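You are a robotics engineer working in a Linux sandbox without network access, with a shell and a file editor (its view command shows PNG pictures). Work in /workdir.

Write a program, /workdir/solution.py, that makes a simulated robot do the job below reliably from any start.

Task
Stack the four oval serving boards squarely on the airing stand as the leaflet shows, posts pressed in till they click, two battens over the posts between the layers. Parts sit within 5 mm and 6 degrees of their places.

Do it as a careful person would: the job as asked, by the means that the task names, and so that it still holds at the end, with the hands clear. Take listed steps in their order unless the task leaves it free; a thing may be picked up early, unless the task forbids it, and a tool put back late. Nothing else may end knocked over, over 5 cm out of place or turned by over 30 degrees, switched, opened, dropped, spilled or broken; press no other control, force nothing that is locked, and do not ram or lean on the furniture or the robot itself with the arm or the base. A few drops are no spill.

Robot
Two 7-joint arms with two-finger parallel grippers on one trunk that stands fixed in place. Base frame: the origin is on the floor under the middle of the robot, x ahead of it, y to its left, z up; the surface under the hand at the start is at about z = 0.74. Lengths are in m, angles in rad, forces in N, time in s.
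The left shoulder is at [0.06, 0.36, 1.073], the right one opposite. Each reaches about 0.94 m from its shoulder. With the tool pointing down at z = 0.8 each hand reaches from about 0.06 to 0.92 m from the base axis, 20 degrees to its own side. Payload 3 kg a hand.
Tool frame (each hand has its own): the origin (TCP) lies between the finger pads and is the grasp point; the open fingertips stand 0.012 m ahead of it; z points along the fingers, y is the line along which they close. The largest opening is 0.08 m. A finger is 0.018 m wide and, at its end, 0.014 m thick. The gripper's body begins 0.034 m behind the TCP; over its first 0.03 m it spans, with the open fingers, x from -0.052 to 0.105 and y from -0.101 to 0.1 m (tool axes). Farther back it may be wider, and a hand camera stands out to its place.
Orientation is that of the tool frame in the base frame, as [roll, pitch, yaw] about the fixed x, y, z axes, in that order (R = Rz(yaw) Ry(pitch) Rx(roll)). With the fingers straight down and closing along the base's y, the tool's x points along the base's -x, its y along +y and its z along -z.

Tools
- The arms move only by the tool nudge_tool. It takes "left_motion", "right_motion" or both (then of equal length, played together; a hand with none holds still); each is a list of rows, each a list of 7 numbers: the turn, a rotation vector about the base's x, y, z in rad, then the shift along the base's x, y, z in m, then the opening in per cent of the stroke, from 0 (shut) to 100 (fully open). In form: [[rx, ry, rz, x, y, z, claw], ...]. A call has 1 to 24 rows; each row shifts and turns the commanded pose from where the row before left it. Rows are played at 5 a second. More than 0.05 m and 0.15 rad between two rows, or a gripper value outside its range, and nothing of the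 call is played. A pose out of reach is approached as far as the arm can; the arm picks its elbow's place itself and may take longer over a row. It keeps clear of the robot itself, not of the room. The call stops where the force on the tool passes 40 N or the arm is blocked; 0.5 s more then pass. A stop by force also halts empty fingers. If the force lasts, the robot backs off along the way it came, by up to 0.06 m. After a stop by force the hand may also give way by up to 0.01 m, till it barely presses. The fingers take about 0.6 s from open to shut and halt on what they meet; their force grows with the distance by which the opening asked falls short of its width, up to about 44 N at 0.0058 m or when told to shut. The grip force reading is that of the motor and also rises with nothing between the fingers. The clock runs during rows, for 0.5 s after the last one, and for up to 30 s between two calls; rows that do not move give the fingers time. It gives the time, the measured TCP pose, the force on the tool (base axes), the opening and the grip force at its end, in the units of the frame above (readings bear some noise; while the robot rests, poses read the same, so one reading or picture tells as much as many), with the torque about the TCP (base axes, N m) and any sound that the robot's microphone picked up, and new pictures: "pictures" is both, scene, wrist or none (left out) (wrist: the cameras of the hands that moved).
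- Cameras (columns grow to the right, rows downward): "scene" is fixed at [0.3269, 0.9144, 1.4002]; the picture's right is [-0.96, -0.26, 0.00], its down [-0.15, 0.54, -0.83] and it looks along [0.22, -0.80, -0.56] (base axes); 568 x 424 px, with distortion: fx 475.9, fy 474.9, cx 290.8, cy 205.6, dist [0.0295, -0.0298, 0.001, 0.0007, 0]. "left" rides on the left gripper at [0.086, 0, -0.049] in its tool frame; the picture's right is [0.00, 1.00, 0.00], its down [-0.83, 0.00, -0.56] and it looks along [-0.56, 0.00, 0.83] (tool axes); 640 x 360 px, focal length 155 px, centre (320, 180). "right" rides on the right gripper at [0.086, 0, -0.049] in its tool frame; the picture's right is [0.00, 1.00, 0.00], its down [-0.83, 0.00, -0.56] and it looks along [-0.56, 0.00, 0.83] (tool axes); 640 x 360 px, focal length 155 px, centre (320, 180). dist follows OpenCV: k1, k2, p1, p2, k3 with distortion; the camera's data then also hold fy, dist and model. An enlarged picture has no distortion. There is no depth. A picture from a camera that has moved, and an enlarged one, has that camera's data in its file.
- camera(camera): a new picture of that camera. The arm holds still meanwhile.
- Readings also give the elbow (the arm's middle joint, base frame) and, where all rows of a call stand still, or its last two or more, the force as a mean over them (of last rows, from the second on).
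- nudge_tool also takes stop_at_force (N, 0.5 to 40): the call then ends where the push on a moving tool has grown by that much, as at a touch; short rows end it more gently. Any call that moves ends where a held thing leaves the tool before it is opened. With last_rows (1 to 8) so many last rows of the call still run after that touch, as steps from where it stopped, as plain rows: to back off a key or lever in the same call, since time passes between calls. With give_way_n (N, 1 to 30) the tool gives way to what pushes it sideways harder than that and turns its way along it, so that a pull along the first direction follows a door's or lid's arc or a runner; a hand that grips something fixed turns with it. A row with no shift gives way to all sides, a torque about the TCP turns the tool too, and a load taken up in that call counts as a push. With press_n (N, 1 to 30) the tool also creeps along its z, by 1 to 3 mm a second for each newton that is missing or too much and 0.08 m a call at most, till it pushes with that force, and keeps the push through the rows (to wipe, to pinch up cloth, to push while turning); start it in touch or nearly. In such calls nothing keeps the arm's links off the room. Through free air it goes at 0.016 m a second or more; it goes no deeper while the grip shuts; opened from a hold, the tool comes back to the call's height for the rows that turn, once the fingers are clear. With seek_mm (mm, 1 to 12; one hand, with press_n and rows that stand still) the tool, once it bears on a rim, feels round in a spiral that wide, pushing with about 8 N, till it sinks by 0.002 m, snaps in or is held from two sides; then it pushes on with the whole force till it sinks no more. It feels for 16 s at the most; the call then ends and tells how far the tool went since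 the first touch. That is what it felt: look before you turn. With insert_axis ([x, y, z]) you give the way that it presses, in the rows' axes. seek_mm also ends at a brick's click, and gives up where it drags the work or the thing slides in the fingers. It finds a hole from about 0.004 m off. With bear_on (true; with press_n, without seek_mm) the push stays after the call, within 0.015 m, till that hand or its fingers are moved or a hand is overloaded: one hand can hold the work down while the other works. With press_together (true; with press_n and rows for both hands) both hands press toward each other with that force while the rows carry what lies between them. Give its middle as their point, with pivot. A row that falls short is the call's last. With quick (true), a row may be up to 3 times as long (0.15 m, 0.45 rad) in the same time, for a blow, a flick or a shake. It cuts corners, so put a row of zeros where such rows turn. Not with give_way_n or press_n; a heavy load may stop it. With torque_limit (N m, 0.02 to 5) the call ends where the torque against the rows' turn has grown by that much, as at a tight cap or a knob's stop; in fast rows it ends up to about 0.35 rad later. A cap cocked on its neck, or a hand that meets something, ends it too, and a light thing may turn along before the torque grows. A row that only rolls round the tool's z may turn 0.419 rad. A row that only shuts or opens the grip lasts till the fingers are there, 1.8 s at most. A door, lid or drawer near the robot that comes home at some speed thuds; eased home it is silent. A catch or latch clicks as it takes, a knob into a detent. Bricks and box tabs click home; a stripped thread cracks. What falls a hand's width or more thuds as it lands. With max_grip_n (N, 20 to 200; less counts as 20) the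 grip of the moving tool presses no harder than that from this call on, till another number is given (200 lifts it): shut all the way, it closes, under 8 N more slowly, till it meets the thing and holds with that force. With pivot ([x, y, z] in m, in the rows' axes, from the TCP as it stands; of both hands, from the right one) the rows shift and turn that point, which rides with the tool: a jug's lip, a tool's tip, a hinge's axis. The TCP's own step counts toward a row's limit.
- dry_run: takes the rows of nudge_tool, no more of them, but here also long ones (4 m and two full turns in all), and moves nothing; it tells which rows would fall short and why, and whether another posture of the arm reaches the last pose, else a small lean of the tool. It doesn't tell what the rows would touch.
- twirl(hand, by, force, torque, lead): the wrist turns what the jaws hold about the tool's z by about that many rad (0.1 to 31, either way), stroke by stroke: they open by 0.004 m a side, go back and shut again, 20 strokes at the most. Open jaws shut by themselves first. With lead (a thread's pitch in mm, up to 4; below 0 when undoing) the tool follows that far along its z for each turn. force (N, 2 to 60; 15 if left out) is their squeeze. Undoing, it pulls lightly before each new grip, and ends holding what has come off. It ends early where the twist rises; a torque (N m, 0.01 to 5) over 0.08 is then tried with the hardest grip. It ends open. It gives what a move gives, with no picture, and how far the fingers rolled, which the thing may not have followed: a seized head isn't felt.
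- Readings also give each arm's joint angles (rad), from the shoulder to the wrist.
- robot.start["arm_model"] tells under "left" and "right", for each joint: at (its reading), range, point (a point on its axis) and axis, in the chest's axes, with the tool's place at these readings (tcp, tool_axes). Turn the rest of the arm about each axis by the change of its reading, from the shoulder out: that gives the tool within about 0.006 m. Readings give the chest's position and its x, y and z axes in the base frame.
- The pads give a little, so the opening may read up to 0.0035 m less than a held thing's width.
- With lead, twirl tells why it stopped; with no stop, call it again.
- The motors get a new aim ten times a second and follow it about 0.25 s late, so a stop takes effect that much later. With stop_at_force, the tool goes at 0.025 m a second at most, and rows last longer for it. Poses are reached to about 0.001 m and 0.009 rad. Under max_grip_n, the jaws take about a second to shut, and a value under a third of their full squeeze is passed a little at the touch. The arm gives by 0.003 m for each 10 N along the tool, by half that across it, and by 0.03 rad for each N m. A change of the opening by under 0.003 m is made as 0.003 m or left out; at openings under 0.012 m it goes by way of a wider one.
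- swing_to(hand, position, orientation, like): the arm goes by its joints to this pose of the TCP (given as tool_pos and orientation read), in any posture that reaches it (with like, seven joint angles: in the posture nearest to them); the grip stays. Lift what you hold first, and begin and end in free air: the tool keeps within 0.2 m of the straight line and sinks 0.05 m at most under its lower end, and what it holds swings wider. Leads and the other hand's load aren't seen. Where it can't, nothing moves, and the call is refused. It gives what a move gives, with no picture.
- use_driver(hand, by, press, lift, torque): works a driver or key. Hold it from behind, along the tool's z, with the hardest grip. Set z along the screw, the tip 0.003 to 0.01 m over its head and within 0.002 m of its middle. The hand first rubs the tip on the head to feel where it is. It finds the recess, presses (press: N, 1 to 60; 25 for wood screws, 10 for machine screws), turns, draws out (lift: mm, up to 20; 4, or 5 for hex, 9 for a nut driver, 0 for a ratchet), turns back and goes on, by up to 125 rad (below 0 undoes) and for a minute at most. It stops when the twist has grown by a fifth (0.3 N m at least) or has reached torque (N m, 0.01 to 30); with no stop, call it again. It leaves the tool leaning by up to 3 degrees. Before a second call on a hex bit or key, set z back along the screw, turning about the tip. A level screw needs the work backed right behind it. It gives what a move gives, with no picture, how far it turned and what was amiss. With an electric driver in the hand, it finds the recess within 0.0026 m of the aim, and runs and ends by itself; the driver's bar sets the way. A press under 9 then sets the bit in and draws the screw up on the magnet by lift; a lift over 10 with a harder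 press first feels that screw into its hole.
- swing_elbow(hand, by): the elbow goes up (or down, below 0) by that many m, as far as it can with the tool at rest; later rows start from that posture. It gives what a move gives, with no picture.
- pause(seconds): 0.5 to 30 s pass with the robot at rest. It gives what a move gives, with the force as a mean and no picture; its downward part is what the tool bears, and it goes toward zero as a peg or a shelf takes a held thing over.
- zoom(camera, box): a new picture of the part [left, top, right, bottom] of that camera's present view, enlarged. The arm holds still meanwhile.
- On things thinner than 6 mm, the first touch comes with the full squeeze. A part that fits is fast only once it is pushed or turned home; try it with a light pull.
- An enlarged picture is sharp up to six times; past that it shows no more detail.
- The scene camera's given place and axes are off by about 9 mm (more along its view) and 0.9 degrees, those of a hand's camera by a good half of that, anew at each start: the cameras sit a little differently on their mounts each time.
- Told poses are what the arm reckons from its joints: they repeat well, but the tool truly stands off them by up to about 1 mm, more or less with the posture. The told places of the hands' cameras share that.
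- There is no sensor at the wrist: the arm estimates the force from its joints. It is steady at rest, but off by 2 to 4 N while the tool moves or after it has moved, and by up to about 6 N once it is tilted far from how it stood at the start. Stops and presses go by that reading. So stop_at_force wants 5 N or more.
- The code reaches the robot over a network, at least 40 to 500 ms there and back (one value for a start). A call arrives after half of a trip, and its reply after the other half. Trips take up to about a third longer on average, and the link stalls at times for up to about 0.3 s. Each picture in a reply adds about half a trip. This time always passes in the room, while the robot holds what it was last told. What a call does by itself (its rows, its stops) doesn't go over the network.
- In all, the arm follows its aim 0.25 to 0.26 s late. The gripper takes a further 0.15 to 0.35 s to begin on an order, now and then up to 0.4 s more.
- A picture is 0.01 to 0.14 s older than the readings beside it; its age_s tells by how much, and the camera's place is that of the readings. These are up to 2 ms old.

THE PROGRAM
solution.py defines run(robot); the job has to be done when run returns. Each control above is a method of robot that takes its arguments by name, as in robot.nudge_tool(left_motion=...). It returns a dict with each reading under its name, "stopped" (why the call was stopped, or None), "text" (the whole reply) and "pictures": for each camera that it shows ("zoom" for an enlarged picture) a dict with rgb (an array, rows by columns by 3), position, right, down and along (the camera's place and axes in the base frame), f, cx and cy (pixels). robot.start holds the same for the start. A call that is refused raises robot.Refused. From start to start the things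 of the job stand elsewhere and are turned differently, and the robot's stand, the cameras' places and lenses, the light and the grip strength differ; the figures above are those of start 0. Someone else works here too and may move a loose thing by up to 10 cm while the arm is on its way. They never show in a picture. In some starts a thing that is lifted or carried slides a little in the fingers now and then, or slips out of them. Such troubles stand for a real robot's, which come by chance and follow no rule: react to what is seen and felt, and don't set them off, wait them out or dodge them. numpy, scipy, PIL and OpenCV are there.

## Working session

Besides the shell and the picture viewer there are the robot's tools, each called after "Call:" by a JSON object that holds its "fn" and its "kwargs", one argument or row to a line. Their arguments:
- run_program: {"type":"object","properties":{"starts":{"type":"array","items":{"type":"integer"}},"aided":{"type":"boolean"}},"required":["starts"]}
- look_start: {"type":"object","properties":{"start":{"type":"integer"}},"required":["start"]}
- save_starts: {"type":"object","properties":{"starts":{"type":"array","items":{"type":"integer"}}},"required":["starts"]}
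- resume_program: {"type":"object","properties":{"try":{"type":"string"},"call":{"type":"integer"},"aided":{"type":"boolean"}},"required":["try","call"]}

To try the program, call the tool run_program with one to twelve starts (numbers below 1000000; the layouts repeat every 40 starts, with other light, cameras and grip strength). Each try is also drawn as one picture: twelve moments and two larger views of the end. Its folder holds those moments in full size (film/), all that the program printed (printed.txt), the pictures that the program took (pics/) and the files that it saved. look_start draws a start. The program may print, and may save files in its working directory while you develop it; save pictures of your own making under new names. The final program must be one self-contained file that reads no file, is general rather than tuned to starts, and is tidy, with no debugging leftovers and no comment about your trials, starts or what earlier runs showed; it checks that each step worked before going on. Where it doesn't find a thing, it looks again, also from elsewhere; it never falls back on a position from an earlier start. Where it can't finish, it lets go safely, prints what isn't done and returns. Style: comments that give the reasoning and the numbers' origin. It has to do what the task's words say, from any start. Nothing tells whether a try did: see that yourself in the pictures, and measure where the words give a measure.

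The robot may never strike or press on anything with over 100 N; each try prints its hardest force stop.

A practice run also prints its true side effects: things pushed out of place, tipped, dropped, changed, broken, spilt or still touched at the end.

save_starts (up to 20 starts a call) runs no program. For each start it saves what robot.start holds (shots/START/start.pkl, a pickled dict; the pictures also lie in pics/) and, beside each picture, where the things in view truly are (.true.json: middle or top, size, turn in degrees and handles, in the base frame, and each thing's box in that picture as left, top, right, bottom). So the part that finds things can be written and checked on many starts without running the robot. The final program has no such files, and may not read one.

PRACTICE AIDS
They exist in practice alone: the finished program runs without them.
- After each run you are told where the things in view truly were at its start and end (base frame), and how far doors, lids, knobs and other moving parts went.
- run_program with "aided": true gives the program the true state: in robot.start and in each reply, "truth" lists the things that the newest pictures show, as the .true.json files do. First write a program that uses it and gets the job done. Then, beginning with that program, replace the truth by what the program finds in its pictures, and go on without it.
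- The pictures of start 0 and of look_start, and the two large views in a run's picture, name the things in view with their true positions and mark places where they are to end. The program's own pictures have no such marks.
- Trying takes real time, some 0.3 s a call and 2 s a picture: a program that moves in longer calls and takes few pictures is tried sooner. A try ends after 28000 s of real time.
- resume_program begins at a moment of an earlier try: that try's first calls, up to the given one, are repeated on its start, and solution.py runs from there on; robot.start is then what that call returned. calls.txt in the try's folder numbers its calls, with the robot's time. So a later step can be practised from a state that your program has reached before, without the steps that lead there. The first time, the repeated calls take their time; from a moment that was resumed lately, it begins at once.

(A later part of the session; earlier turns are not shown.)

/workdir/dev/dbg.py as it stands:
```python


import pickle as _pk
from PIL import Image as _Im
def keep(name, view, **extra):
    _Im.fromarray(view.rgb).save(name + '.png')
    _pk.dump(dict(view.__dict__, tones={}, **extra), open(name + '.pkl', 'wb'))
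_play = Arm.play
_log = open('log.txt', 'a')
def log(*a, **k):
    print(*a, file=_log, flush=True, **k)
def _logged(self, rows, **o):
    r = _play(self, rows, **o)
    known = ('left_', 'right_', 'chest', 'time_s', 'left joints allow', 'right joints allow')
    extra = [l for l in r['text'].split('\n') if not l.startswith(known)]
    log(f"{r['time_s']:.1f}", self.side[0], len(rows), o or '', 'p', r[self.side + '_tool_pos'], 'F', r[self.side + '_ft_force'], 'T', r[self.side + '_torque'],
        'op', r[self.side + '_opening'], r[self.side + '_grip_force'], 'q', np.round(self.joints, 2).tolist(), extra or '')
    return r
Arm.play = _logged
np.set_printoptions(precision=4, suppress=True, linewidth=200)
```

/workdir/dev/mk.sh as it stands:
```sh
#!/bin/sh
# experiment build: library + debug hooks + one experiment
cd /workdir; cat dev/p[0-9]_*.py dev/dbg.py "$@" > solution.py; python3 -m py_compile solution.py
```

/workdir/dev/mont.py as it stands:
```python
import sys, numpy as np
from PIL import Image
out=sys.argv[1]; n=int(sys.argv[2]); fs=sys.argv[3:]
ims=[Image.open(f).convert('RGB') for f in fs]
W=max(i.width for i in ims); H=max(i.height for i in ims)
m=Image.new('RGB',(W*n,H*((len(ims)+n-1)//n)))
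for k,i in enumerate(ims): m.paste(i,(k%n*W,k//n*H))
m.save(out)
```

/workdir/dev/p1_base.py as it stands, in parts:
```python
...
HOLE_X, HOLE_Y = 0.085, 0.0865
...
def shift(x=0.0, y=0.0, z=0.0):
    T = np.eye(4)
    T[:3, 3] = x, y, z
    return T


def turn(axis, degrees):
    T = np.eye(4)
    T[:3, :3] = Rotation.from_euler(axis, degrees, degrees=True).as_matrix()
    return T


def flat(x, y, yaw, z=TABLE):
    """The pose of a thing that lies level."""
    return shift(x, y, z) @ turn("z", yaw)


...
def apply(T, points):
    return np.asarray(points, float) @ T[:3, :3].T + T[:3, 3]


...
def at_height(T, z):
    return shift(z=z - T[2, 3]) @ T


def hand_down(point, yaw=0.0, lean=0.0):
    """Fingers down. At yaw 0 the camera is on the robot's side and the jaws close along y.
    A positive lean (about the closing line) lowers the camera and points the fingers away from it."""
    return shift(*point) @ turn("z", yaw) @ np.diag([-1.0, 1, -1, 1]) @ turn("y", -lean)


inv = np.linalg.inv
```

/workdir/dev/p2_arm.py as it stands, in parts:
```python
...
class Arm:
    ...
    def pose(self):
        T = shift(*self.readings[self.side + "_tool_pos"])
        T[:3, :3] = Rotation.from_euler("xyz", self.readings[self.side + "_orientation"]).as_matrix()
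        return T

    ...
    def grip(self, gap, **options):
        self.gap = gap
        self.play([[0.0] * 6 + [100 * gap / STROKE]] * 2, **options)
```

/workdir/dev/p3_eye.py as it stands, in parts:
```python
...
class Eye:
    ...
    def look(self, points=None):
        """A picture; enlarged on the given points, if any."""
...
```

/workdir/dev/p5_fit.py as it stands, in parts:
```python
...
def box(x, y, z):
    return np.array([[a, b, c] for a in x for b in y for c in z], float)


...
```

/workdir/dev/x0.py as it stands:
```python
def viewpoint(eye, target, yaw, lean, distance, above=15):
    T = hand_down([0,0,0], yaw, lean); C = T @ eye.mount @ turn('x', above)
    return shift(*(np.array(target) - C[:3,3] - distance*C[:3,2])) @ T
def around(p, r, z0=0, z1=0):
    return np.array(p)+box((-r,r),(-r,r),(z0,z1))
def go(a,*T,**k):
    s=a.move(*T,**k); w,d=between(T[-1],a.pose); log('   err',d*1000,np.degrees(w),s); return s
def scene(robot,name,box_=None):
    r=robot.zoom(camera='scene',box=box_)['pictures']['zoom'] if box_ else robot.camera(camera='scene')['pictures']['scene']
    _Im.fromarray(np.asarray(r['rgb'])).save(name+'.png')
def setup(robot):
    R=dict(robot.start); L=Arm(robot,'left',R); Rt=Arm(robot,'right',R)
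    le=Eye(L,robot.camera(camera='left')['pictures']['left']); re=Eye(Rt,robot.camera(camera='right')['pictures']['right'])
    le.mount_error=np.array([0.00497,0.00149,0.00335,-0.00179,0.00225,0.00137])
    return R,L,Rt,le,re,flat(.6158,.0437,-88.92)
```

View /tmp/a.png

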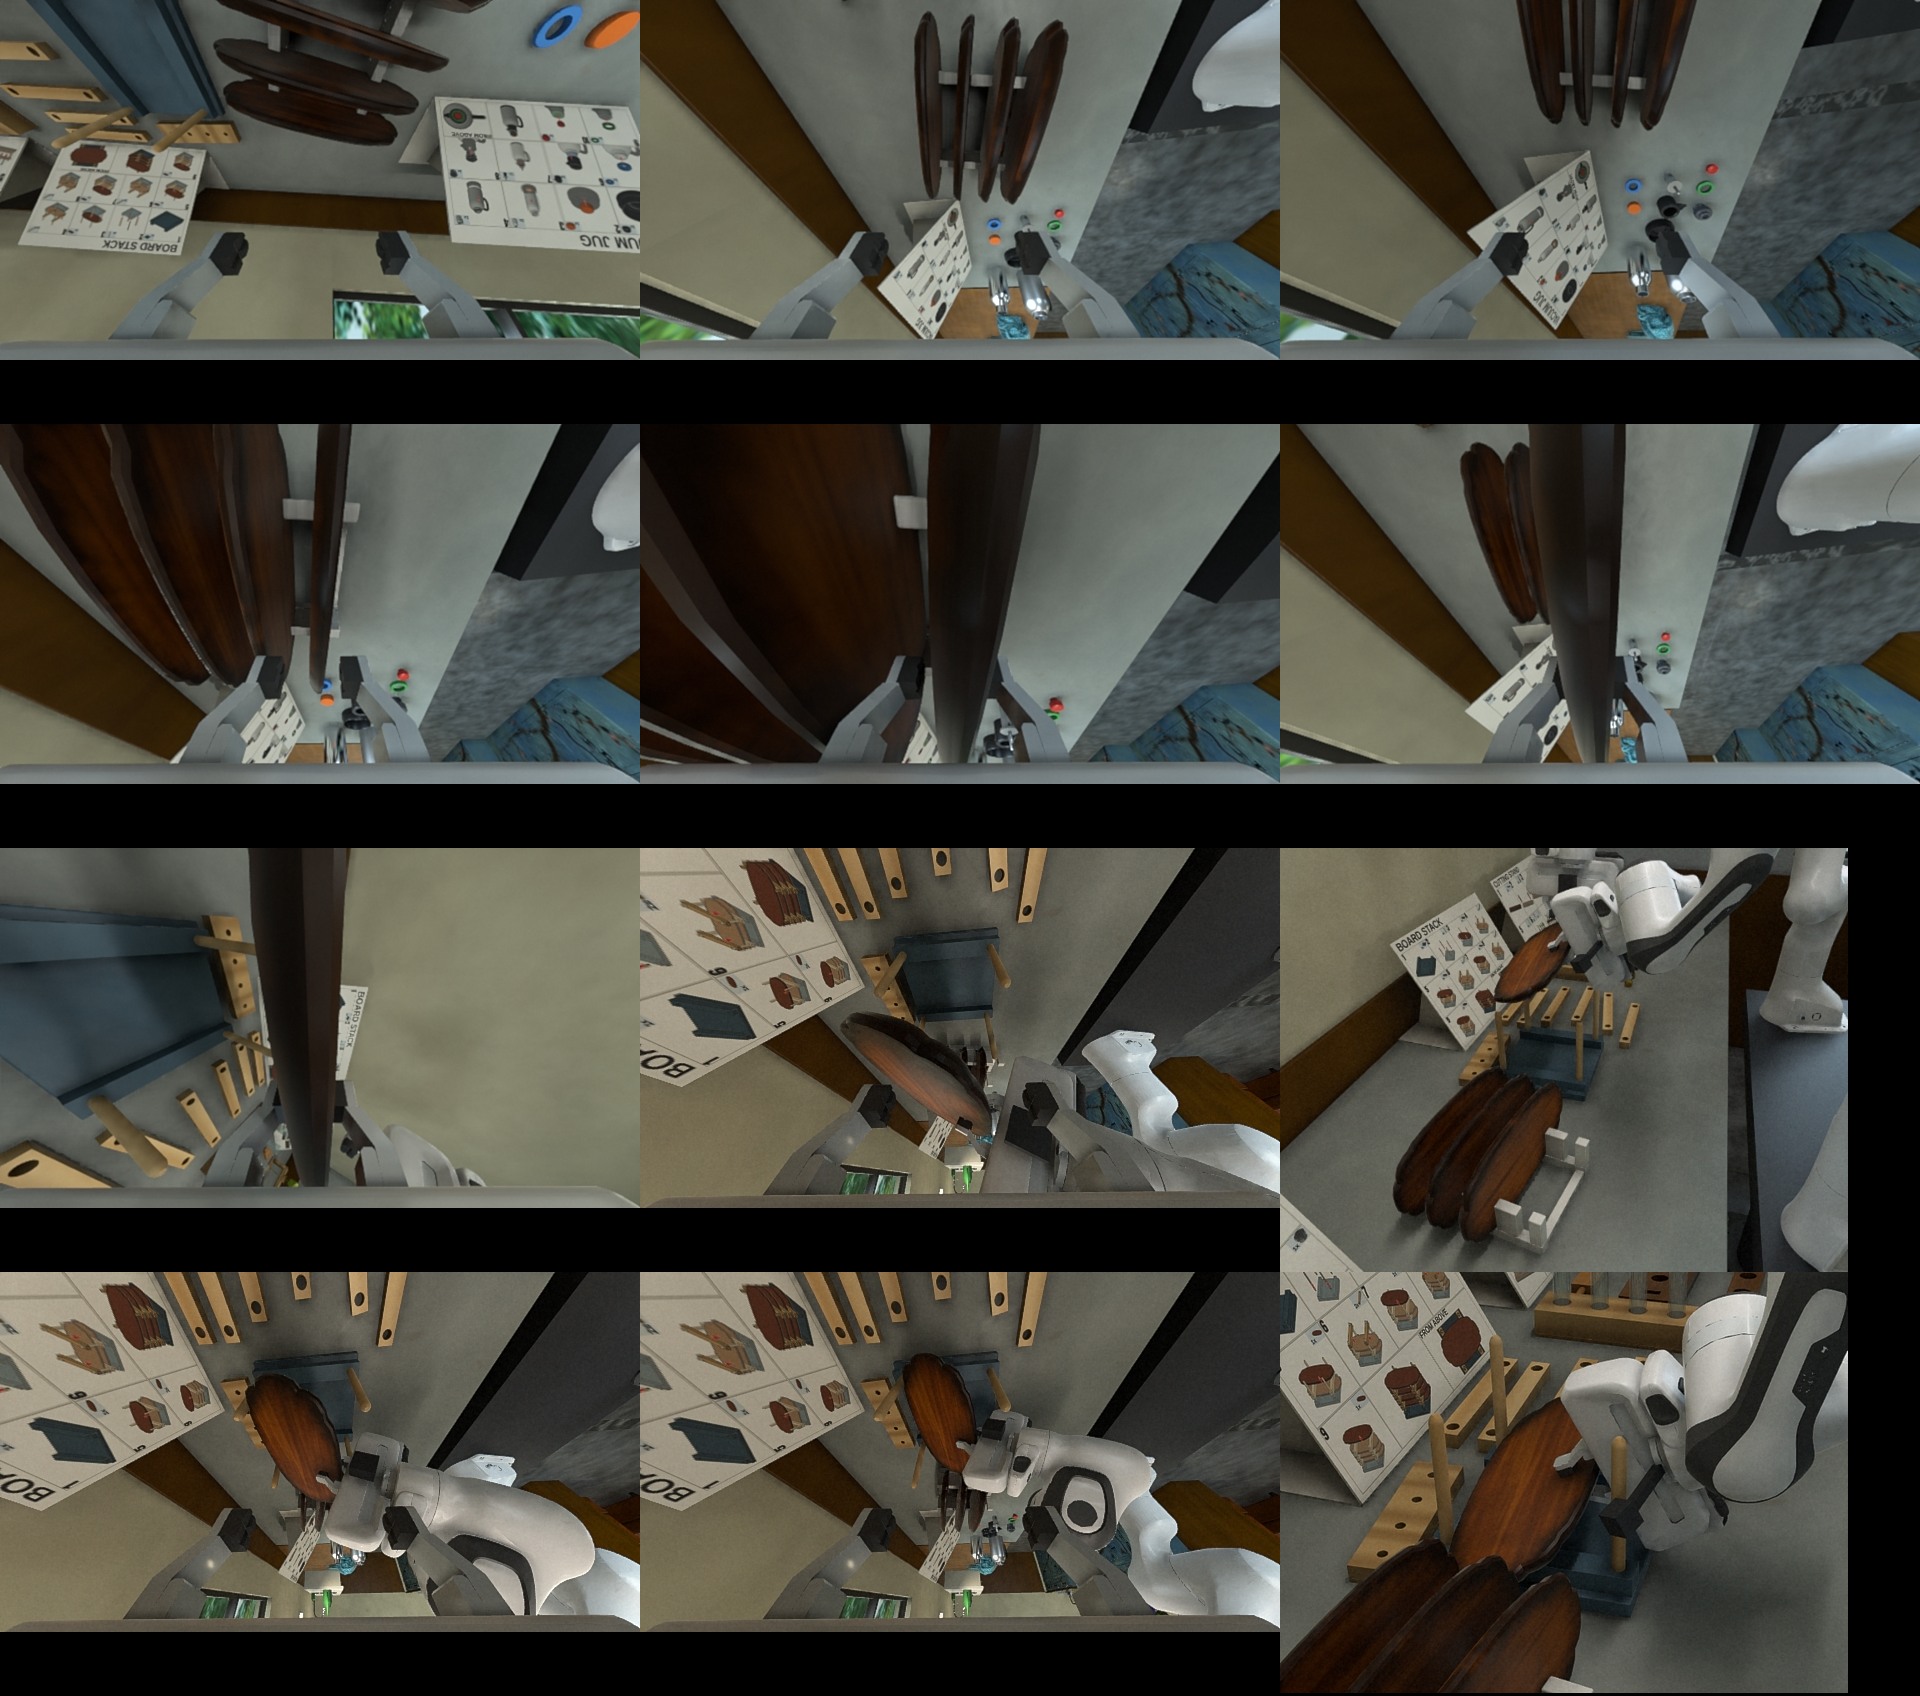

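```bash
cd /workdir
cat > dev/e5.py <<'EOF'
def run(robot):
    R,L,Rt,le,re,stand=setup(robot)
    b=[.496,.423,.832]; yaw=-101
    B=flat(b[0],b[1],yaw,b[2])@turn('x',90)       # y up, z toward the robot
    G=hand_down(apply(B,[.03,.055,0]),yaw+180)
    go(L,at_height(L.aim,1.1))
    go(L,at_height(G,1.1),at_height(G,.96),gaps=[.08,.034]); keep('pre',le.look())
    go(Rt,hand_down([.58,-.2,1.1],90,0))
    go(L,G,step=.015,stop_at_force=8)
    L.grip(0); keep('held',le.look())
    held=inv(L.pose)@B
    go(L,shift(z=.08)@G,step=.015); go(L,at_height(G,1.1),step=.03)
    def lay(theta,z): return stand@shift(0,.06,z)@turn('x',-theta)@shift(0,-.06,.009)@turn('z',180)
    Gl=lay(22,.042)@inv(held)
    p=[.55,.2,1.1]
    go(L,hand_down(p,yaw+90),hand_down(p,yaw),step=.03)
    go(L,at_height(Gl,1.05),step=.03)
    go(L,shift(z=.11)@Gl,step=.02)
    near=around([.58,.04,0],.13,.76,.95)
    keep('r1',re.look(near),tool=L.pose,held=held)
    s=go(L,shift(z=-.004)@Gl,step=.005,stop_at_force=7)
    keep('r2',re.look(near),tool=L.pose,held=held); scene(robot,'s2',[190,130,370,265]); keep('l2',le.look())
    go(L,L.aim,L.aim,L.aim,L.aim,L.aim,L.aim,gaps=[.02,.03,.04,.05,.065,.08])
    keep('r3',re.look(near)); scene(robot,'s3',[190,130,370,265]); keep('l3',le.look())
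    back=-stand[:3,1]
    go(L,shift(*back*.025)@L.aim,step=.004,stop_at_force=10)
    keep('r4',re.look(near)); scene(robot,'s4',[190,130,370,265]); keep('l4',le.look())
    go(L,shift(*back*.035)@L.aim,step=.004,stop_at_force=10)
    keep('r5',re.look(near)); scene(robot,'s5',[190,130,370,265]); keep('l5',le.look())
    go(L,shift(*back*.03)@L.aim); go(L,at_height(L.aim,1.08))
EOF
sh dev/mk.sh dev/x0.py dev/e5.py
```

```text
(no output)
```

Call:
{"fn": "resume_program", "kwargs": {
  "try": "009_start0",
  "call": 99,
  "aided": true
}}

```text
start 0: the program ran to its end; ended at 170 s after 34 calls; force stops 0; side effects: none; picture: runs/011_start0/film.png
truly, at the start (base frame, m): airing stand middle [0.617, 0.043, 0.761], turned -89.0 degrees; oval serving board middle [0.496, 0.423, 0.832], turned -101.0 degrees; spacer batten middle [0.468, -0.18, 0.75], turned -179.0 degrees; spacer batten middle [0.538, -0.227, 0.75], turned -169.0 degrees; oval serving board middle [0.553, 0.411, 0.832], turned -101.0 degrees; spacer batten middle [0.613, -0.253, 0.75], turned -178.0 degrees; spacer batten middle [0.688, -0.23, 0.75], turned 180.0 degrees; oval serving board middle [0.61, 0.4, 0.832], turned -101.0 degrees; spacer batten middle [0.747, -0.203, 0.75], turned -180.0 degrees; spacer batten middle [0.796, -0.204, 0.75], turned 179.0 degrees; oval serving board middle [0.667, 0.388, 0.832], turned -101.0 degrees; corner post middle [0.77, 0.142, 0.826], turned 93.0 degrees; corner post middle [0.773, 0.092, 0.826], turned 93.0 degrees; corner post middle [0.775, 0.042, 0.826], turned 93.0 degrees; corner post middle [0.778, -0.008, 0.826], turned 93.0 degrees; glass tube middle [0.595, -0.455, 0.818], turned 90.0 degrees
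truly, at the end (base frame, m): airing stand middle [0.617, 0.043, 0.761], turned -89.0 degrees; oval serving board middle [0.618, 0.044, 0.791], turned 91.0 degrees; spacer batten middle [0.468, -0.18, 0.75], turned -179.0 degrees; spacer batten middle [0.538, -0.227, 0.75], turned -169.0 degrees; oval serving board middle [0.553, 0.411, 0.832], turned -101.0 degrees; spacer batten middle [0.613, -0.253, 0.75], turned -178.0 degrees; spacer batten middle [0.688, -0.23, 0.75], turned 180.0 degrees; oval serving board middle [0.61, 0.4, 0.832], turned -101.0 degrees; spacer batten middle [0.747, -0.203, 0.75], turned -180.0 degrees; spacer batten middle [0.796, -0.204, 0.75], turned 179.0 degrees; oval serving board middle [0.667, 0.388, 0.832], turned -101.0 degrees; corner post middle [0.702, 0.13, 0.847], turned 74.0 degrees; corner post middle [0.705, -0.04, 0.847], turned 62.0 degrees; corner post middle [0.529, 0.127, 0.847], turned 68.0 degrees; corner post middle [0.532, -0.043, 0.847], turned 53.0 degrees; glass tube middle [0.595, -0.455, 0.818], turned 90.0 degrees
```

```bash
cd /workdir/runs/011_start0 && cut -c1-300 log.txt | tail -22; python3 ../../dev/mont.py /tmp/a.png 3 r2.png s2.png l2.png r3.png s3.png l3.png r4.png s4.png l4.png r5.png s5.png l5.png
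```

```text
   err [ 0.0243 -0.6512 -0.5   ] [-0.1643  0.0557 -0.0125] None
138.9 l 5  p [0.49, 0.3931, 1.1003] F [0.0, -0.6, -5.3] T [0.04, 0.12, -0.05] op 0.018 44.1 q [0.04, -0.38, -0.11, 2.39, -0.04, 1.13, 1.34] 
   err [-0.2757 -0.4512  0.3   ] [-0.2768  0.0776 -0.0125] None
144.5 l 24  p [0.5491, 0.1983, 1.0993] F [0.0, -0.9, -4.0] T [0.25, 0.31, 0.06] op 0.018 44.4 q [0.38, -0.12, -0.06, 2.13, -0.01, 1.12, -0.39] 
147.4 l 12  p [0.5495, 0.1983, 1.0993] F [-0.4, -1.1, -4.7] T [0.36, 0.09, -0.05] op 0.018 43.9 q [0.42, -0.12, -0.1, 2.13, -0.01, 1.13, -1.44] 
   err [-0.5 -1.7 -0.7] [ 0.0065  0.0333 -0.1037] None
150.8 l 14  p [0.5717, 0.0702, 1.049] F [0.1, -0.3, -3.4] T [0.23, 0.62, 0.24] op 0.018 44.1 q [0.19, -0.02, 0.4, 2.35, -2.01, 0.62, 0.78] 
   err [-0.1435 -2.9568 -1.    ] [ 0.3357  0.5682 -0.1938] None
152.6 l 6  p [0.572, 0.0706, 0.9429] F [1.2, -1.9, -3.2] T [0.34, 0.4, 0.32] op 0.018 44.0 q [0.27, 0.22, 0.36, 2.35, -2.22, 0.82, 1.01] 
   err [ 0.1565 -2.5568 -0.7148] [ 0.2293  0.051  -0.0823] None
158.3 l 23 {'stop_at_force': 7} p [0.572, 0.0713, 0.8325] F [0.6, -0.9, -2.9] T [0.18, 0.39, 0.27] op 0.018 44.1 q [0.3, 0.52, 0.34, 2.3, -2.37, 1.03, 1.18] ["stopped in row 23 (left hand): the force on the tool changed by as much as was asked; the commanded pose now lies on the row's line, as far a
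   err [ 0.1565 -1.8568  2.8852] [-0.0482 -0.4695 -0.0264] stopped in row 23 (left hand): the force on the tool changed by as much as was asked; the commanded pose now lies on the row's line, as far along as the tool got
161.0 l 6  p [0.5725, 0.0711, 0.8324] F [0.7, -1.0, -2.0] T [0.02, 0.06, 0.3] op 0.0801 0.7 q [0.3, 0.52, 0.34, 2.29, -2.37, 1.02, 1.16] 
   err [ 0.5 -0.2 -0.1] [0.2802 0.3489 0.1161] None
163.6 l 7 {'stop_at_force': 10} p [0.5464, 0.0705, 0.8326] F [-0.6, 0.4, 0.2] T [0.3, 0.36, 0.27] op 0.0801 1.2 q [0.32, 0.48, 0.36, 2.36, -2.34, 1.05, 1.18] 
   err [-0.6044 -0.3288  0.1   ] [0.3916 0.5229 0.1174] None
166.7 l 9 {'stop_at_force': 10} p [0.5116, 0.0693, 0.832] F [1.9, -1.3, 2.3] T [0.32, 0.4, 0.28] op 0.0799 0.0 q [0.35, 0.44, 0.39, 2.44, -2.3, 1.1, 1.21] 
   err [-0.4107 -0.8691 -0.5   ] [0.3927 0.4656 0.1171] None
168.2 l 1  p [0.4825, 0.0694, 0.8327] F [0.0, -1.3, 1.2] T [0.19, 0.11, 0.31] op 0.0799 0.1 q [0.38, 0.41, 0.41, 2.5, -2.25, 1.14, 1.24] 
   err [ 0.484  -0.2036  0.2   ] [0.2781 0.4635 0.1167] None
170.3 l 7  p [0.4813, 0.0692, 1.0815] F [0.4, -1.4, 0.7] T [0.11, 0.19, 0.18] op 0.0799 0.1 q [0.32, -0.3, 0.39, 2.56, -1.79, 0.62, 0.69] 
   err [-0.716  -0.4036  1.5   ] [0.3927 0.4656 0.1171] None
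```

View /tmp/a.png

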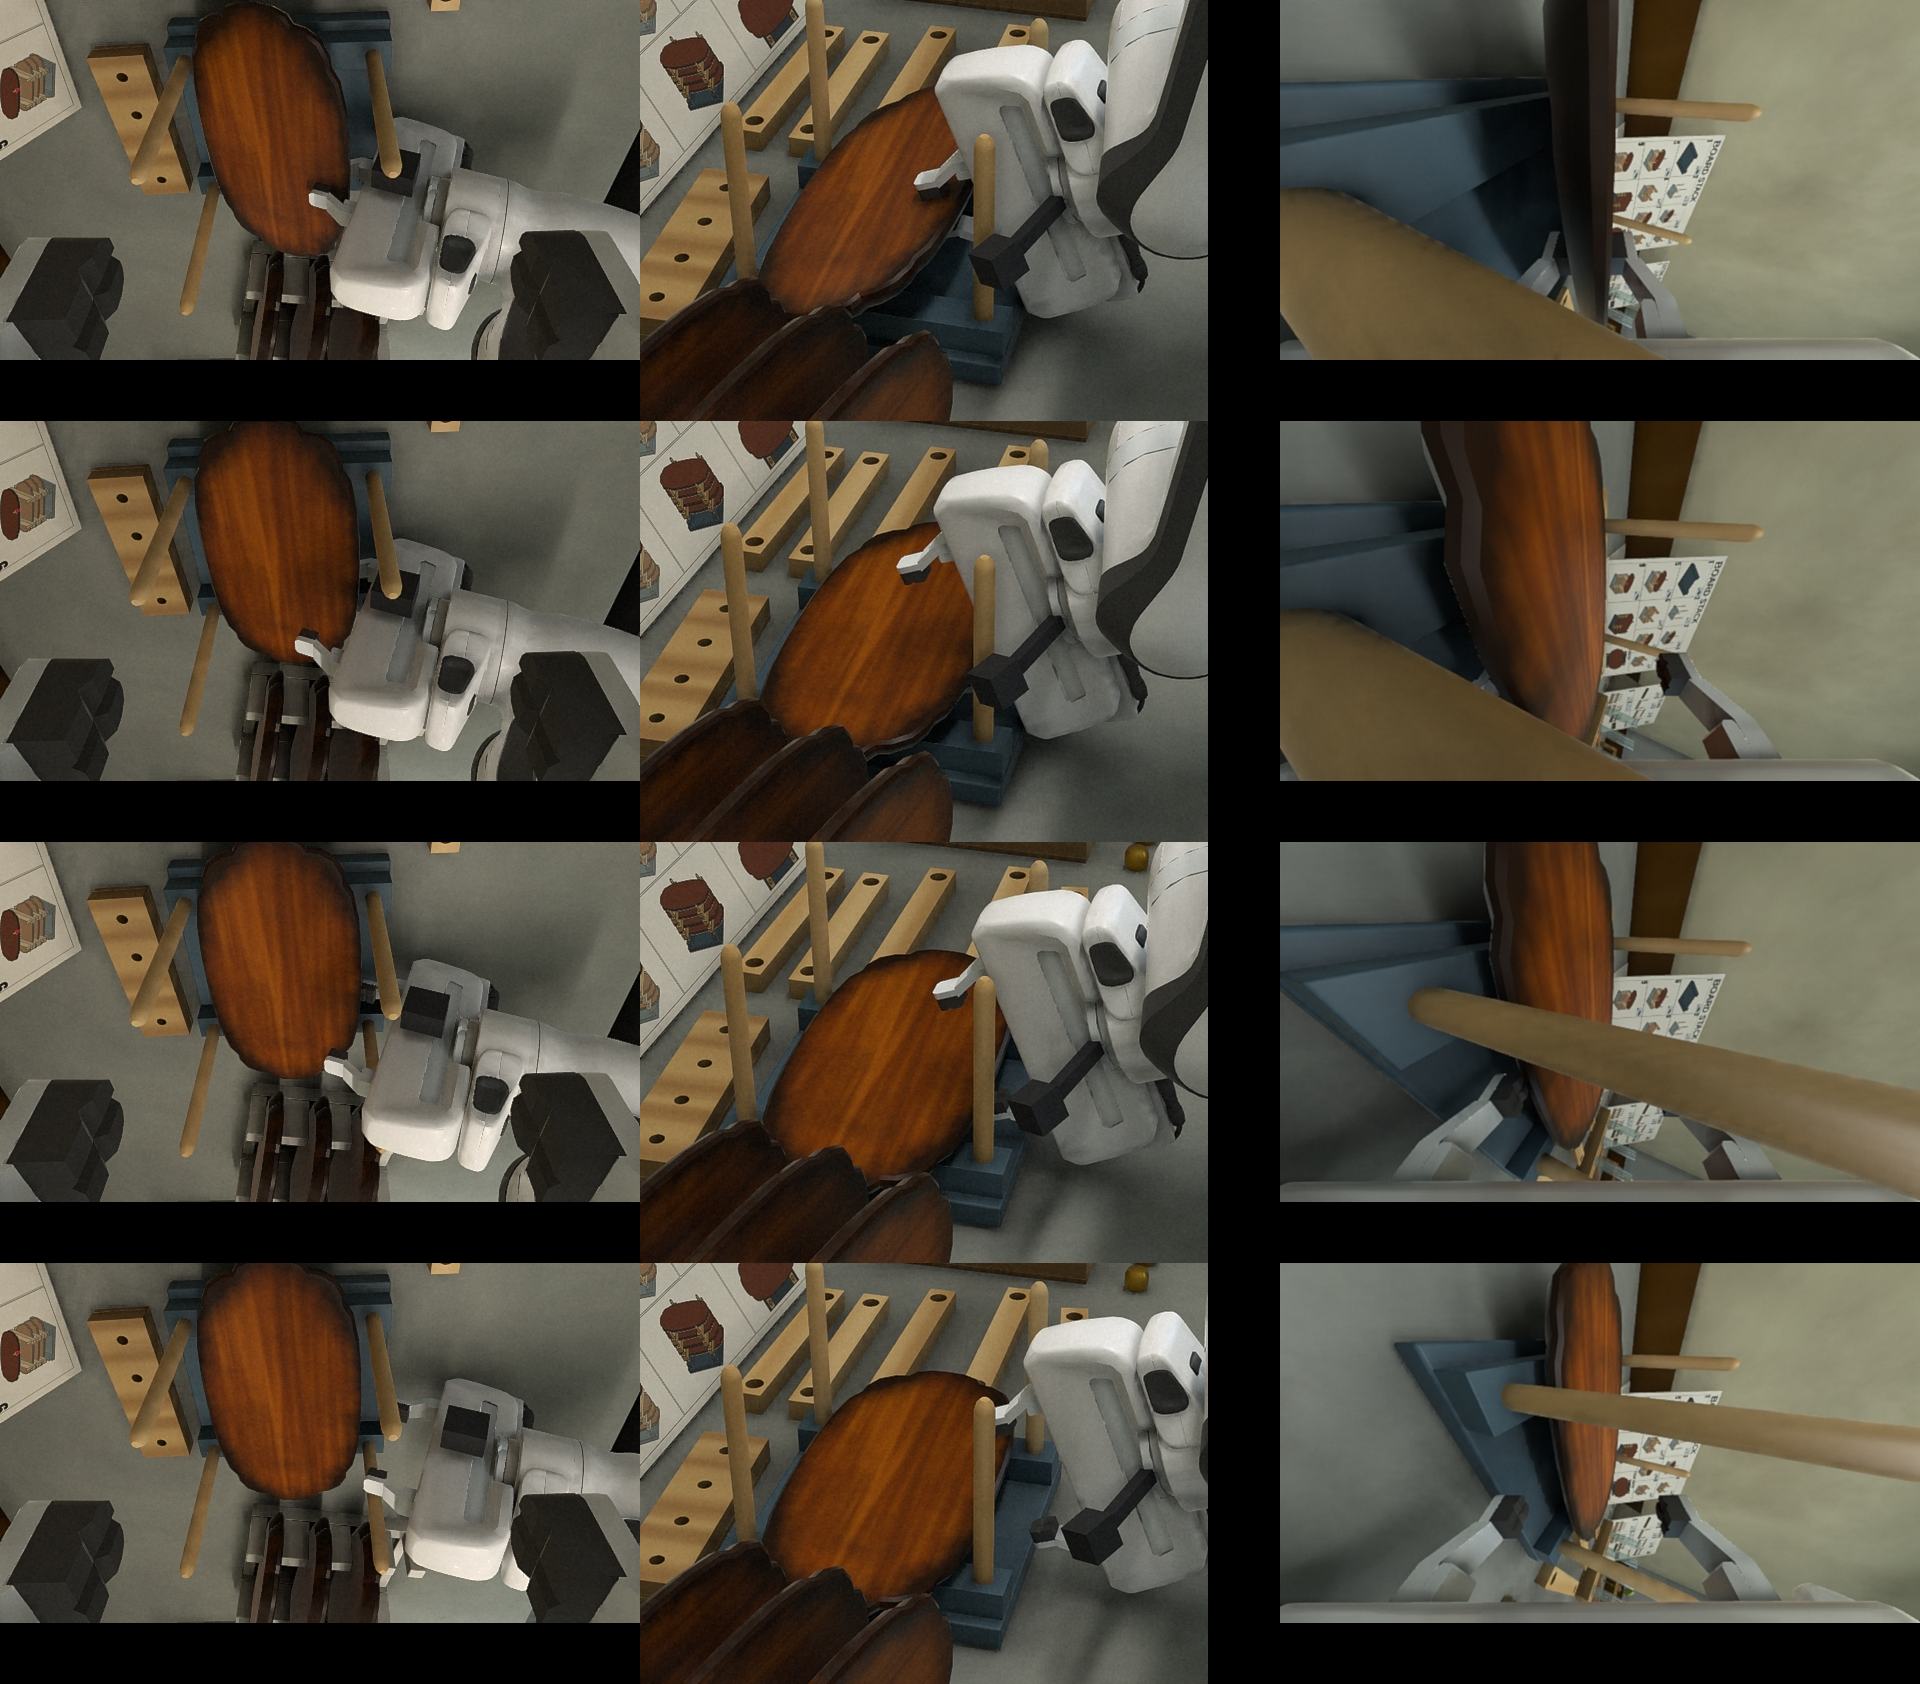

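```bash
cd /workdir; tail -3 runs/011_start0/calls.txt
cat > dev/e6.py <<'EOF'
def run(robot):
    R,L,Rt,le,re,stand=setup(robot)
    go(Rt,hand_down([.45,-.45,1.1],0,0))
    go(L,hand_down([.55,.1,1.1],0,0))
    for i,(p,yw,ln) in enumerate([([.66,.04,1.0],0,0),([.68,.04,1.1],0,-10),([.62,.0,1.05],-90,0)]):
        go(L,hand_down(p,yw,ln)); keep(f'top{i}',le.look(apply(stand,box((-.18,.18),(-.1,.1),(.04,.06)))));keep(f'topf{i}',le.look())
    for k,(b,yaw,sx,off) in enumerate([([.468,-.18],-89,-1,.045),([.538,-.227],-79,1,.0)]):
        B=flat(*b,yaw,.75)
        G=hand_down(apply(B,[-off,0,.009]),yaw,0 if k==0 else -20)
        go(L,at_height(L.aim,1.05),at_height(G,1.05),at_height(G,.85),gaps=[.08,.08,.04]); keep(f'pre{k}',le.look())
        go(L,at_height(G,.79)); go(L,G,step=.01,stop_at_force=8); L.grip(0); held=inv(L.pose)@B
        go(L,at_height(G,.8),step=.015); go(L,at_height(G,1.0))
        on=lambda z: stand@shift(sx*HOLE_X,0,z)@turn('z',90)@inv(held)
        go(L,on(.25)); go(L,on(.205),step=.02); keep(f'ov{k}',le.look(),tool=L.pose,held=held)
        keep(f'oz{k}',le.look(apply(stand,around([sx*HOLE_X,-HOLE_Y,.2],.025,-.03,.02))),tool=L.pose,held=held)
        go(L,on(.17),step=.004,stop_at_force=6); keep(f'in{k}',le.look())
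        go(L,on(.07),step=.005,stop_at_force=6); keep(f'dn{k}',le.look()); scene(robot,f's{k}',[190,130,370,265])
        log('batten z',(L.pose@held)[2,3])
        go(L,shift(z=.002)@L.aim); L.grip(.04)
        go(L,at_height(L.aim,1.02),step=.02); scene(robot,f'e{k}',[190,130,370,265])
EOF
sh dev/mk.sh dev/x0.py dev/e6.py
```

```text
131 167.3 s camera
132 168.2 s nudge_tool
133 170.3 s nudge_tool
```

Call:
{"fn": "resume_program", "kwargs": {
  "try": "011_start0",
  "call": 133,
  "aided": true
}}

```text
start 0: the program ran to its end; ended at 239 s after 53 calls; force stops 1, the hardest at 40 N; side effects: none; picture: runs/012_start0/film.png
truly, at the start (base frame, m): airing stand middle [0.617, 0.043, 0.761], turned -89.0 degrees; oval serving board middle [0.496, 0.423, 0.832], turned -101.0 degrees; spacer batten middle [0.468, -0.18, 0.75], turned -179.0 degrees; spacer batten middle [0.538, -0.227, 0.75], turned -169.0 degrees; oval serving board middle [0.553, 0.411, 0.832], turned -101.0 degrees; spacer batten middle [0.613, -0.253, 0.75], turned -178.0 degrees; spacer batten middle [0.688, -0.23, 0.75], turned 180.0 degrees; oval serving board middle [0.61, 0.4, 0.832], turned -101.0 degrees; spacer batten middle [0.747, -0.203, 0.75], turned -180.0 degrees; spacer batten middle [0.796, -0.204, 0.75], turned 179.0 degrees; oval serving board middle [0.667, 0.388, 0.832], turned -101.0 degrees; corner post middle [0.77, 0.142, 0.826], turned 93.0 degrees; corner post middle [0.773, 0.092, 0.826], turned 93.0 degrees; corner post middle [0.775, 0.042, 0.826], turned 93.0 degrees; corner post middle [0.778, -0.008, 0.826], turned 93.0 degrees; glass tube middle [0.595, -0.455, 0.818], turned 90.0 degrees
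truly, at the end (base frame, m): airing stand middle [0.617, 0.043, 0.761], turned -89.0 degrees; oval serving board middle [0.618, 0.044, 0.791], turned 91.0 degrees; spacer batten middle [0.482, -0.131, 0.75], turned -179.0 degrees; spacer batten middle [0.538, -0.227, 0.75], turned -169.0 degrees; oval serving board middle [0.553, 0.411, 0.832], turned -101.0 degrees; spacer batten middle [0.613, -0.253, 0.75], turned -178.0 degrees; spacer batten middle [0.688, -0.23, 0.75], turned 180.0 degrees; oval serving board middle [0.61, 0.4, 0.832], turned -101.0 degrees; spacer batten middle [0.747, -0.203, 0.75], turned -180.0 degrees; spacer batten middle [0.796, -0.204, 0.75], turned 179.0 degrees; oval serving board middle [0.667, 0.388, 0.832], turned -101.0 degrees; corner post middle [0.702, 0.13, 0.847], turned 74.0 degrees; corner post middle [0.705, -0.04, 0.847], turned 62.0 degrees; corner post middle [0.529, 0.127, 0.847], turned 68.0 degrees; corner post middle [0.532, -0.043, 0.847], turned 53.0 degrees; glass tube middle [0.595, -0.455, 0.818], turned 90.0 degrees
```

```bash
cd /workdir/runs/012_start0 && cut -c1-420 log.txt | tail -54 | head -40; python3 ../../dev/mont.py /tmp/a.png 3 top0.png top1.png top2.png topf0.png pre0.png pre1.png ov0.png dn0.png s0.png
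```

```text
180.9 l 3  p [0.6805, 0.0396, 1.0991] F [-0.4, -1.2, -2.1] T [0.14, 0.19, -0.16] op 0.0799 0.0 q [0.34, 0.63, 0.18, 1.06, -0.03, 1.61, 0.5] 
   err [ 0.5 -0.4 -0.9] [ 0.0895 -0.2026 -0.2215] None
184.7 l 14  p [0.6214, -0.0009, 1.0489] F [0.0, -0.5, 0.5] T [0.15, 0.16, 0.11] op 0.0799 0.0 q [0.22, 0.41, 0.42, 1.6, -0.18, 1.16, -0.9] 
   err [ 1.4 -0.9 -1.1] [-0.1148 -0.091  -0.2174] None
188.4 l 13  p [0.4675, -0.1364, 0.8488] F [-0.5, -2.1, 0.3] T [0.35, 0.18, 0.18] op 0.0399 0.0 q [0.5, 0.62, 0.42, 1.85, -0.35, 0.74, -0.45] 
   err [ 0.2854 -1.3931 -1.2   ] [-0.4006 -0.0301 -0.0715] None
189.6 l 2  p [0.4674, -0.1363, 0.7895] F [-0.3, -0.9, 0.5] T [0.27, 0.14, 0.0] op 0.0399 0.0 q [0.53, 0.74, 0.36, 1.83, -0.4, 0.64, -0.42] 
   err [ 0.1854 -1.2931 -0.5   ] [-0.4568 -0.099  -0.0712] None
191.2 l 4 {'stop_at_force': 8} p [0.4666, -0.1366, 0.7727] F [0.1, -0.8, -0.7] T [0.16, 0.03, 0.01] op 0.0399 0.0 q [0.55, 0.77, 0.35, 1.82, -0.42, 0.62, -0.41] ['stops so far: 1, the hardest at 40 N', 'stopped in row 4 (left hand): the force on the tool passed its limit at 40 N (the readings are from after the stop); the commanded pose is now the measured one']
   err [-0.6146 -1.5931 13.7   ] [-0.3994 -0.0982 -0.014 ] stopped in row 4 (left hand): the force on the tool passed its limit at 40 N (the readings are from after the stop); the commanded pose is now the measured one
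192.7 l 2  p [0.4675, -0.1361, 0.7726] F [0.0, -0.8, -0.8] T [0.12, 0.0, 0.07] op 0.0 33.2 q [0.55, 0.77, 0.35, 1.81, -0.42, 0.62, -0.41] ['stops so far: 1, the hardest at 40 N']
193.7 l 2  p [0.4681, -0.1344, 0.7999] F [-1.0, -0.4, -1.4] T [0.16, 0.08, -0.16] op 0.0 34.0 q [0.53, 0.72, 0.37, 1.83, -0.4, 0.67, -0.42] ['stops so far: 1, the hardest at 40 N']
   err [ 0.8854  0.6069 -0.1   ] [-0.0006  0.034  -0.0143] None
195.3 l 5  p [0.4674, -0.1345, 0.9996] F [-0.8, -1.0, -1.3] T [0.1, 0.08, -0.05] op 0.0 34.0 q [0.44, 0.39, 0.5, 1.79, -0.22, 1.02, -0.54] ['stops so far: 1, the hardest at 40 N']
   err [ 0.1854  0.5069 -0.4   ] [-0.0006  0.034  -0.0143] None
198.7 l 14  p [0.5718, 0.1288, 1.0119] F [-0.5, -1.1, -1.6] T [0.23, -0.05, 0.0] op 0.0 34.2 q [0.22, 0.1, 0.21, 2.1, -0.03, 0.93, 0.47] ['stops so far: 1, the hardest at 40 N']
   err [ 1.5014  0.6764 -0.7   ] [ 0.0025 -0.1146  0.4007] None
199.8 l 3  p [0.5711, 0.128, 0.968] F [-1.0, -0.8, 0.2] T [0.12, 0.06, 0.17] op 0.0 33.9 q [0.22, 0.17, 0.21, 2.15, -0.05, 0.83, 0.49] ['stops so far: 1, the hardest at 40 N']
   err [ 0.8014 -0.1236  0.4   ] [ 0.1169 -0.1122  0.2297] None
202.7 l 9 {'stop_at_force': 6} p [0.5712, 0.1279, 0.9324] F [-0.3, -0.8, 0.7] T [0.21, 0.12, 0.16] op 0.0 34.8 q [0.23, 0.22, 0.2, 2.17, -0.08, 0.74, 0.5] ['stops so far: 1, the hardest at 40 N']
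   err [ 0.9014 -0.2236 -0.2   ] [ 0.0024 -0.1146  0.2288] None
207.3 l 20 {'stop_at_force': 6} p [0.5718, 0.1281, 0.8443] F [-0.1, -0.5, -0.5] T [0.22, 0.19, 0.04] op 0.0 34.0 q [0.25, 0.4, 0.17, 2.18, -0.13, 0.56, 0.54] ['stops so far: 1, the hardest at 40 N', "stopped in row 19 (left hand): the force on the tool changed by as much as was asked; the commanded pose now lies on the row's line, as far along as the tool got"]
   err [ 1.5014 -0.0236 11.7   ] [-0.     -0.      0.2288] stopped in row 19 (left hand): the force on the tool changed by as much as was asked; the commanded pose now lies on the row's line, as far along as the tool got
batten z 0.8217000000000001
208.6 l 1  p [0.5716, 0.1284, 0.846] F [-0.7, -0.6, -1.0] T [0.22, 0.06, 0.01] op 0.0 34.2 q [0.25, 0.4, 0.17, 2.18, -0.13, 0.56, 0.54] ['stops so far: 1, the hardest at 40 N']
   err [-0.2  0.3 -0.3] [ 0.0026 -0.1146 -0.    ] None
209.9 l 2  p [0.5716, 0.1283, 0.846] F [-0.8, -0.6, -1.0] T [0.21, 0.06, 0.01] op 0.0399 0.1 q [0.25, 0.4, 0.17, 2.18, -0.13, 0.56, 0.54] ['stops so far: 1, the hardest at 40 N']
212.3 l 9  p [0.5712, 0.1286, 1.0204] F [0.1, -1.3, -0.7] T [0.07, 0.17, -0.25] op 0.0399 0.0 q [0.22, 0.09, 0.2, 2.1, -0.03, 0.95, 0.47] ['stops so far: 1, the hardest at 40 N']
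   err [-0.6  0.5  0.4] [ 0.1171 -0.112   0.0009] None
216.0 l 19  p [0.5403, -0.1759, 1.0493] F [-1.2, 0.0, -0.7] T [0.22, -0.08, -0.16] op 0.0801 0.1 q [0.85, 1.03, 0.11, 0.47, -0.22, 1.92, -0.31] ['left hand out of reach, approached as far as the arm can: row 12 (row 12: the arm is stretched; short by 0.022 m and 0.087 rad)', 'stops so far: 1, the hardest at 40 N']
   err [  2.3  51.1 199.3] [-1.9504 -2.4931 10.8513] None
217.8 l 2  p [0.5408, -0.1761, 0.9892] F [-0.2, -0.8, -1.1] T [0.13, 0.12, 0.14] op 0.0399 0.1 q [0.77, 0.91, 0.21, 0.86, -0.27, 1.67, -0.24] ['stops so far: 1, the hardest at 40 N']
   err [  2.8  50.9 199.2] [-2.0576 -2.5289 10.9675] None
219.6 l 4 {'stop_at_force': 8} p [0.5405, -0.1758, 0.9577] F [-0.2, -0.5, 0.0] T [0.07, 0.13, 0.25] op 0.0399 0.0 q [0.77, 0.92, 0.21, 0.93, -0.27, 1.6, -0.23] ['stops so far: 1, the hardest at 40 N']
   err [  2.5  51.2 198.7] [-1.948  -2.4952 10.9658] None
221.0 l 2  p [0.5405, -0.1758, 0.9578] F [-0.1, -0.5, -0.1] T [0.09, 0.13, 0.24] op 0.0 34.2 q [0.77, 0.92, 0.21, 0.93, -0.27, 1.6, -0.23] ['stops so far: 1, the hardest at 40 N']
222.2 l 3  p [0.5414, -0.1756, 0.9988] F [-0.2, -0.6, -0.7] T [0.07, 0.0, -0.12] op 0.0 33.7 q [0.78, 0.91, 0.21, 0.83, -0.27, 1.7, -0.25] ['stops so far: 1, the hardest at 40 N']
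   err [  3.4  51.4 198.8] [-2.0891 -2.4248 11.0042] None
223.6 l 5  p [0.5399, -0.1747, 1.0591] F [-1.4, -0.4, -1.6] T [0.16, -0.05, 0.04] op 0.0 33.8 q [0.84, 1.02, 0.11, 0.48, -0.22, 1.92, -0.31] ['left hand out of reach, approached as far as the arm can: row 2 (row 2: the arm is stretched; short by 0.021 m and 0.0 rad)', 'stops so far: 1, the hardest at 40 N']
   err [ 1.9 52.3 59.1] [-2.4767 -2.539  10.8377] None
```

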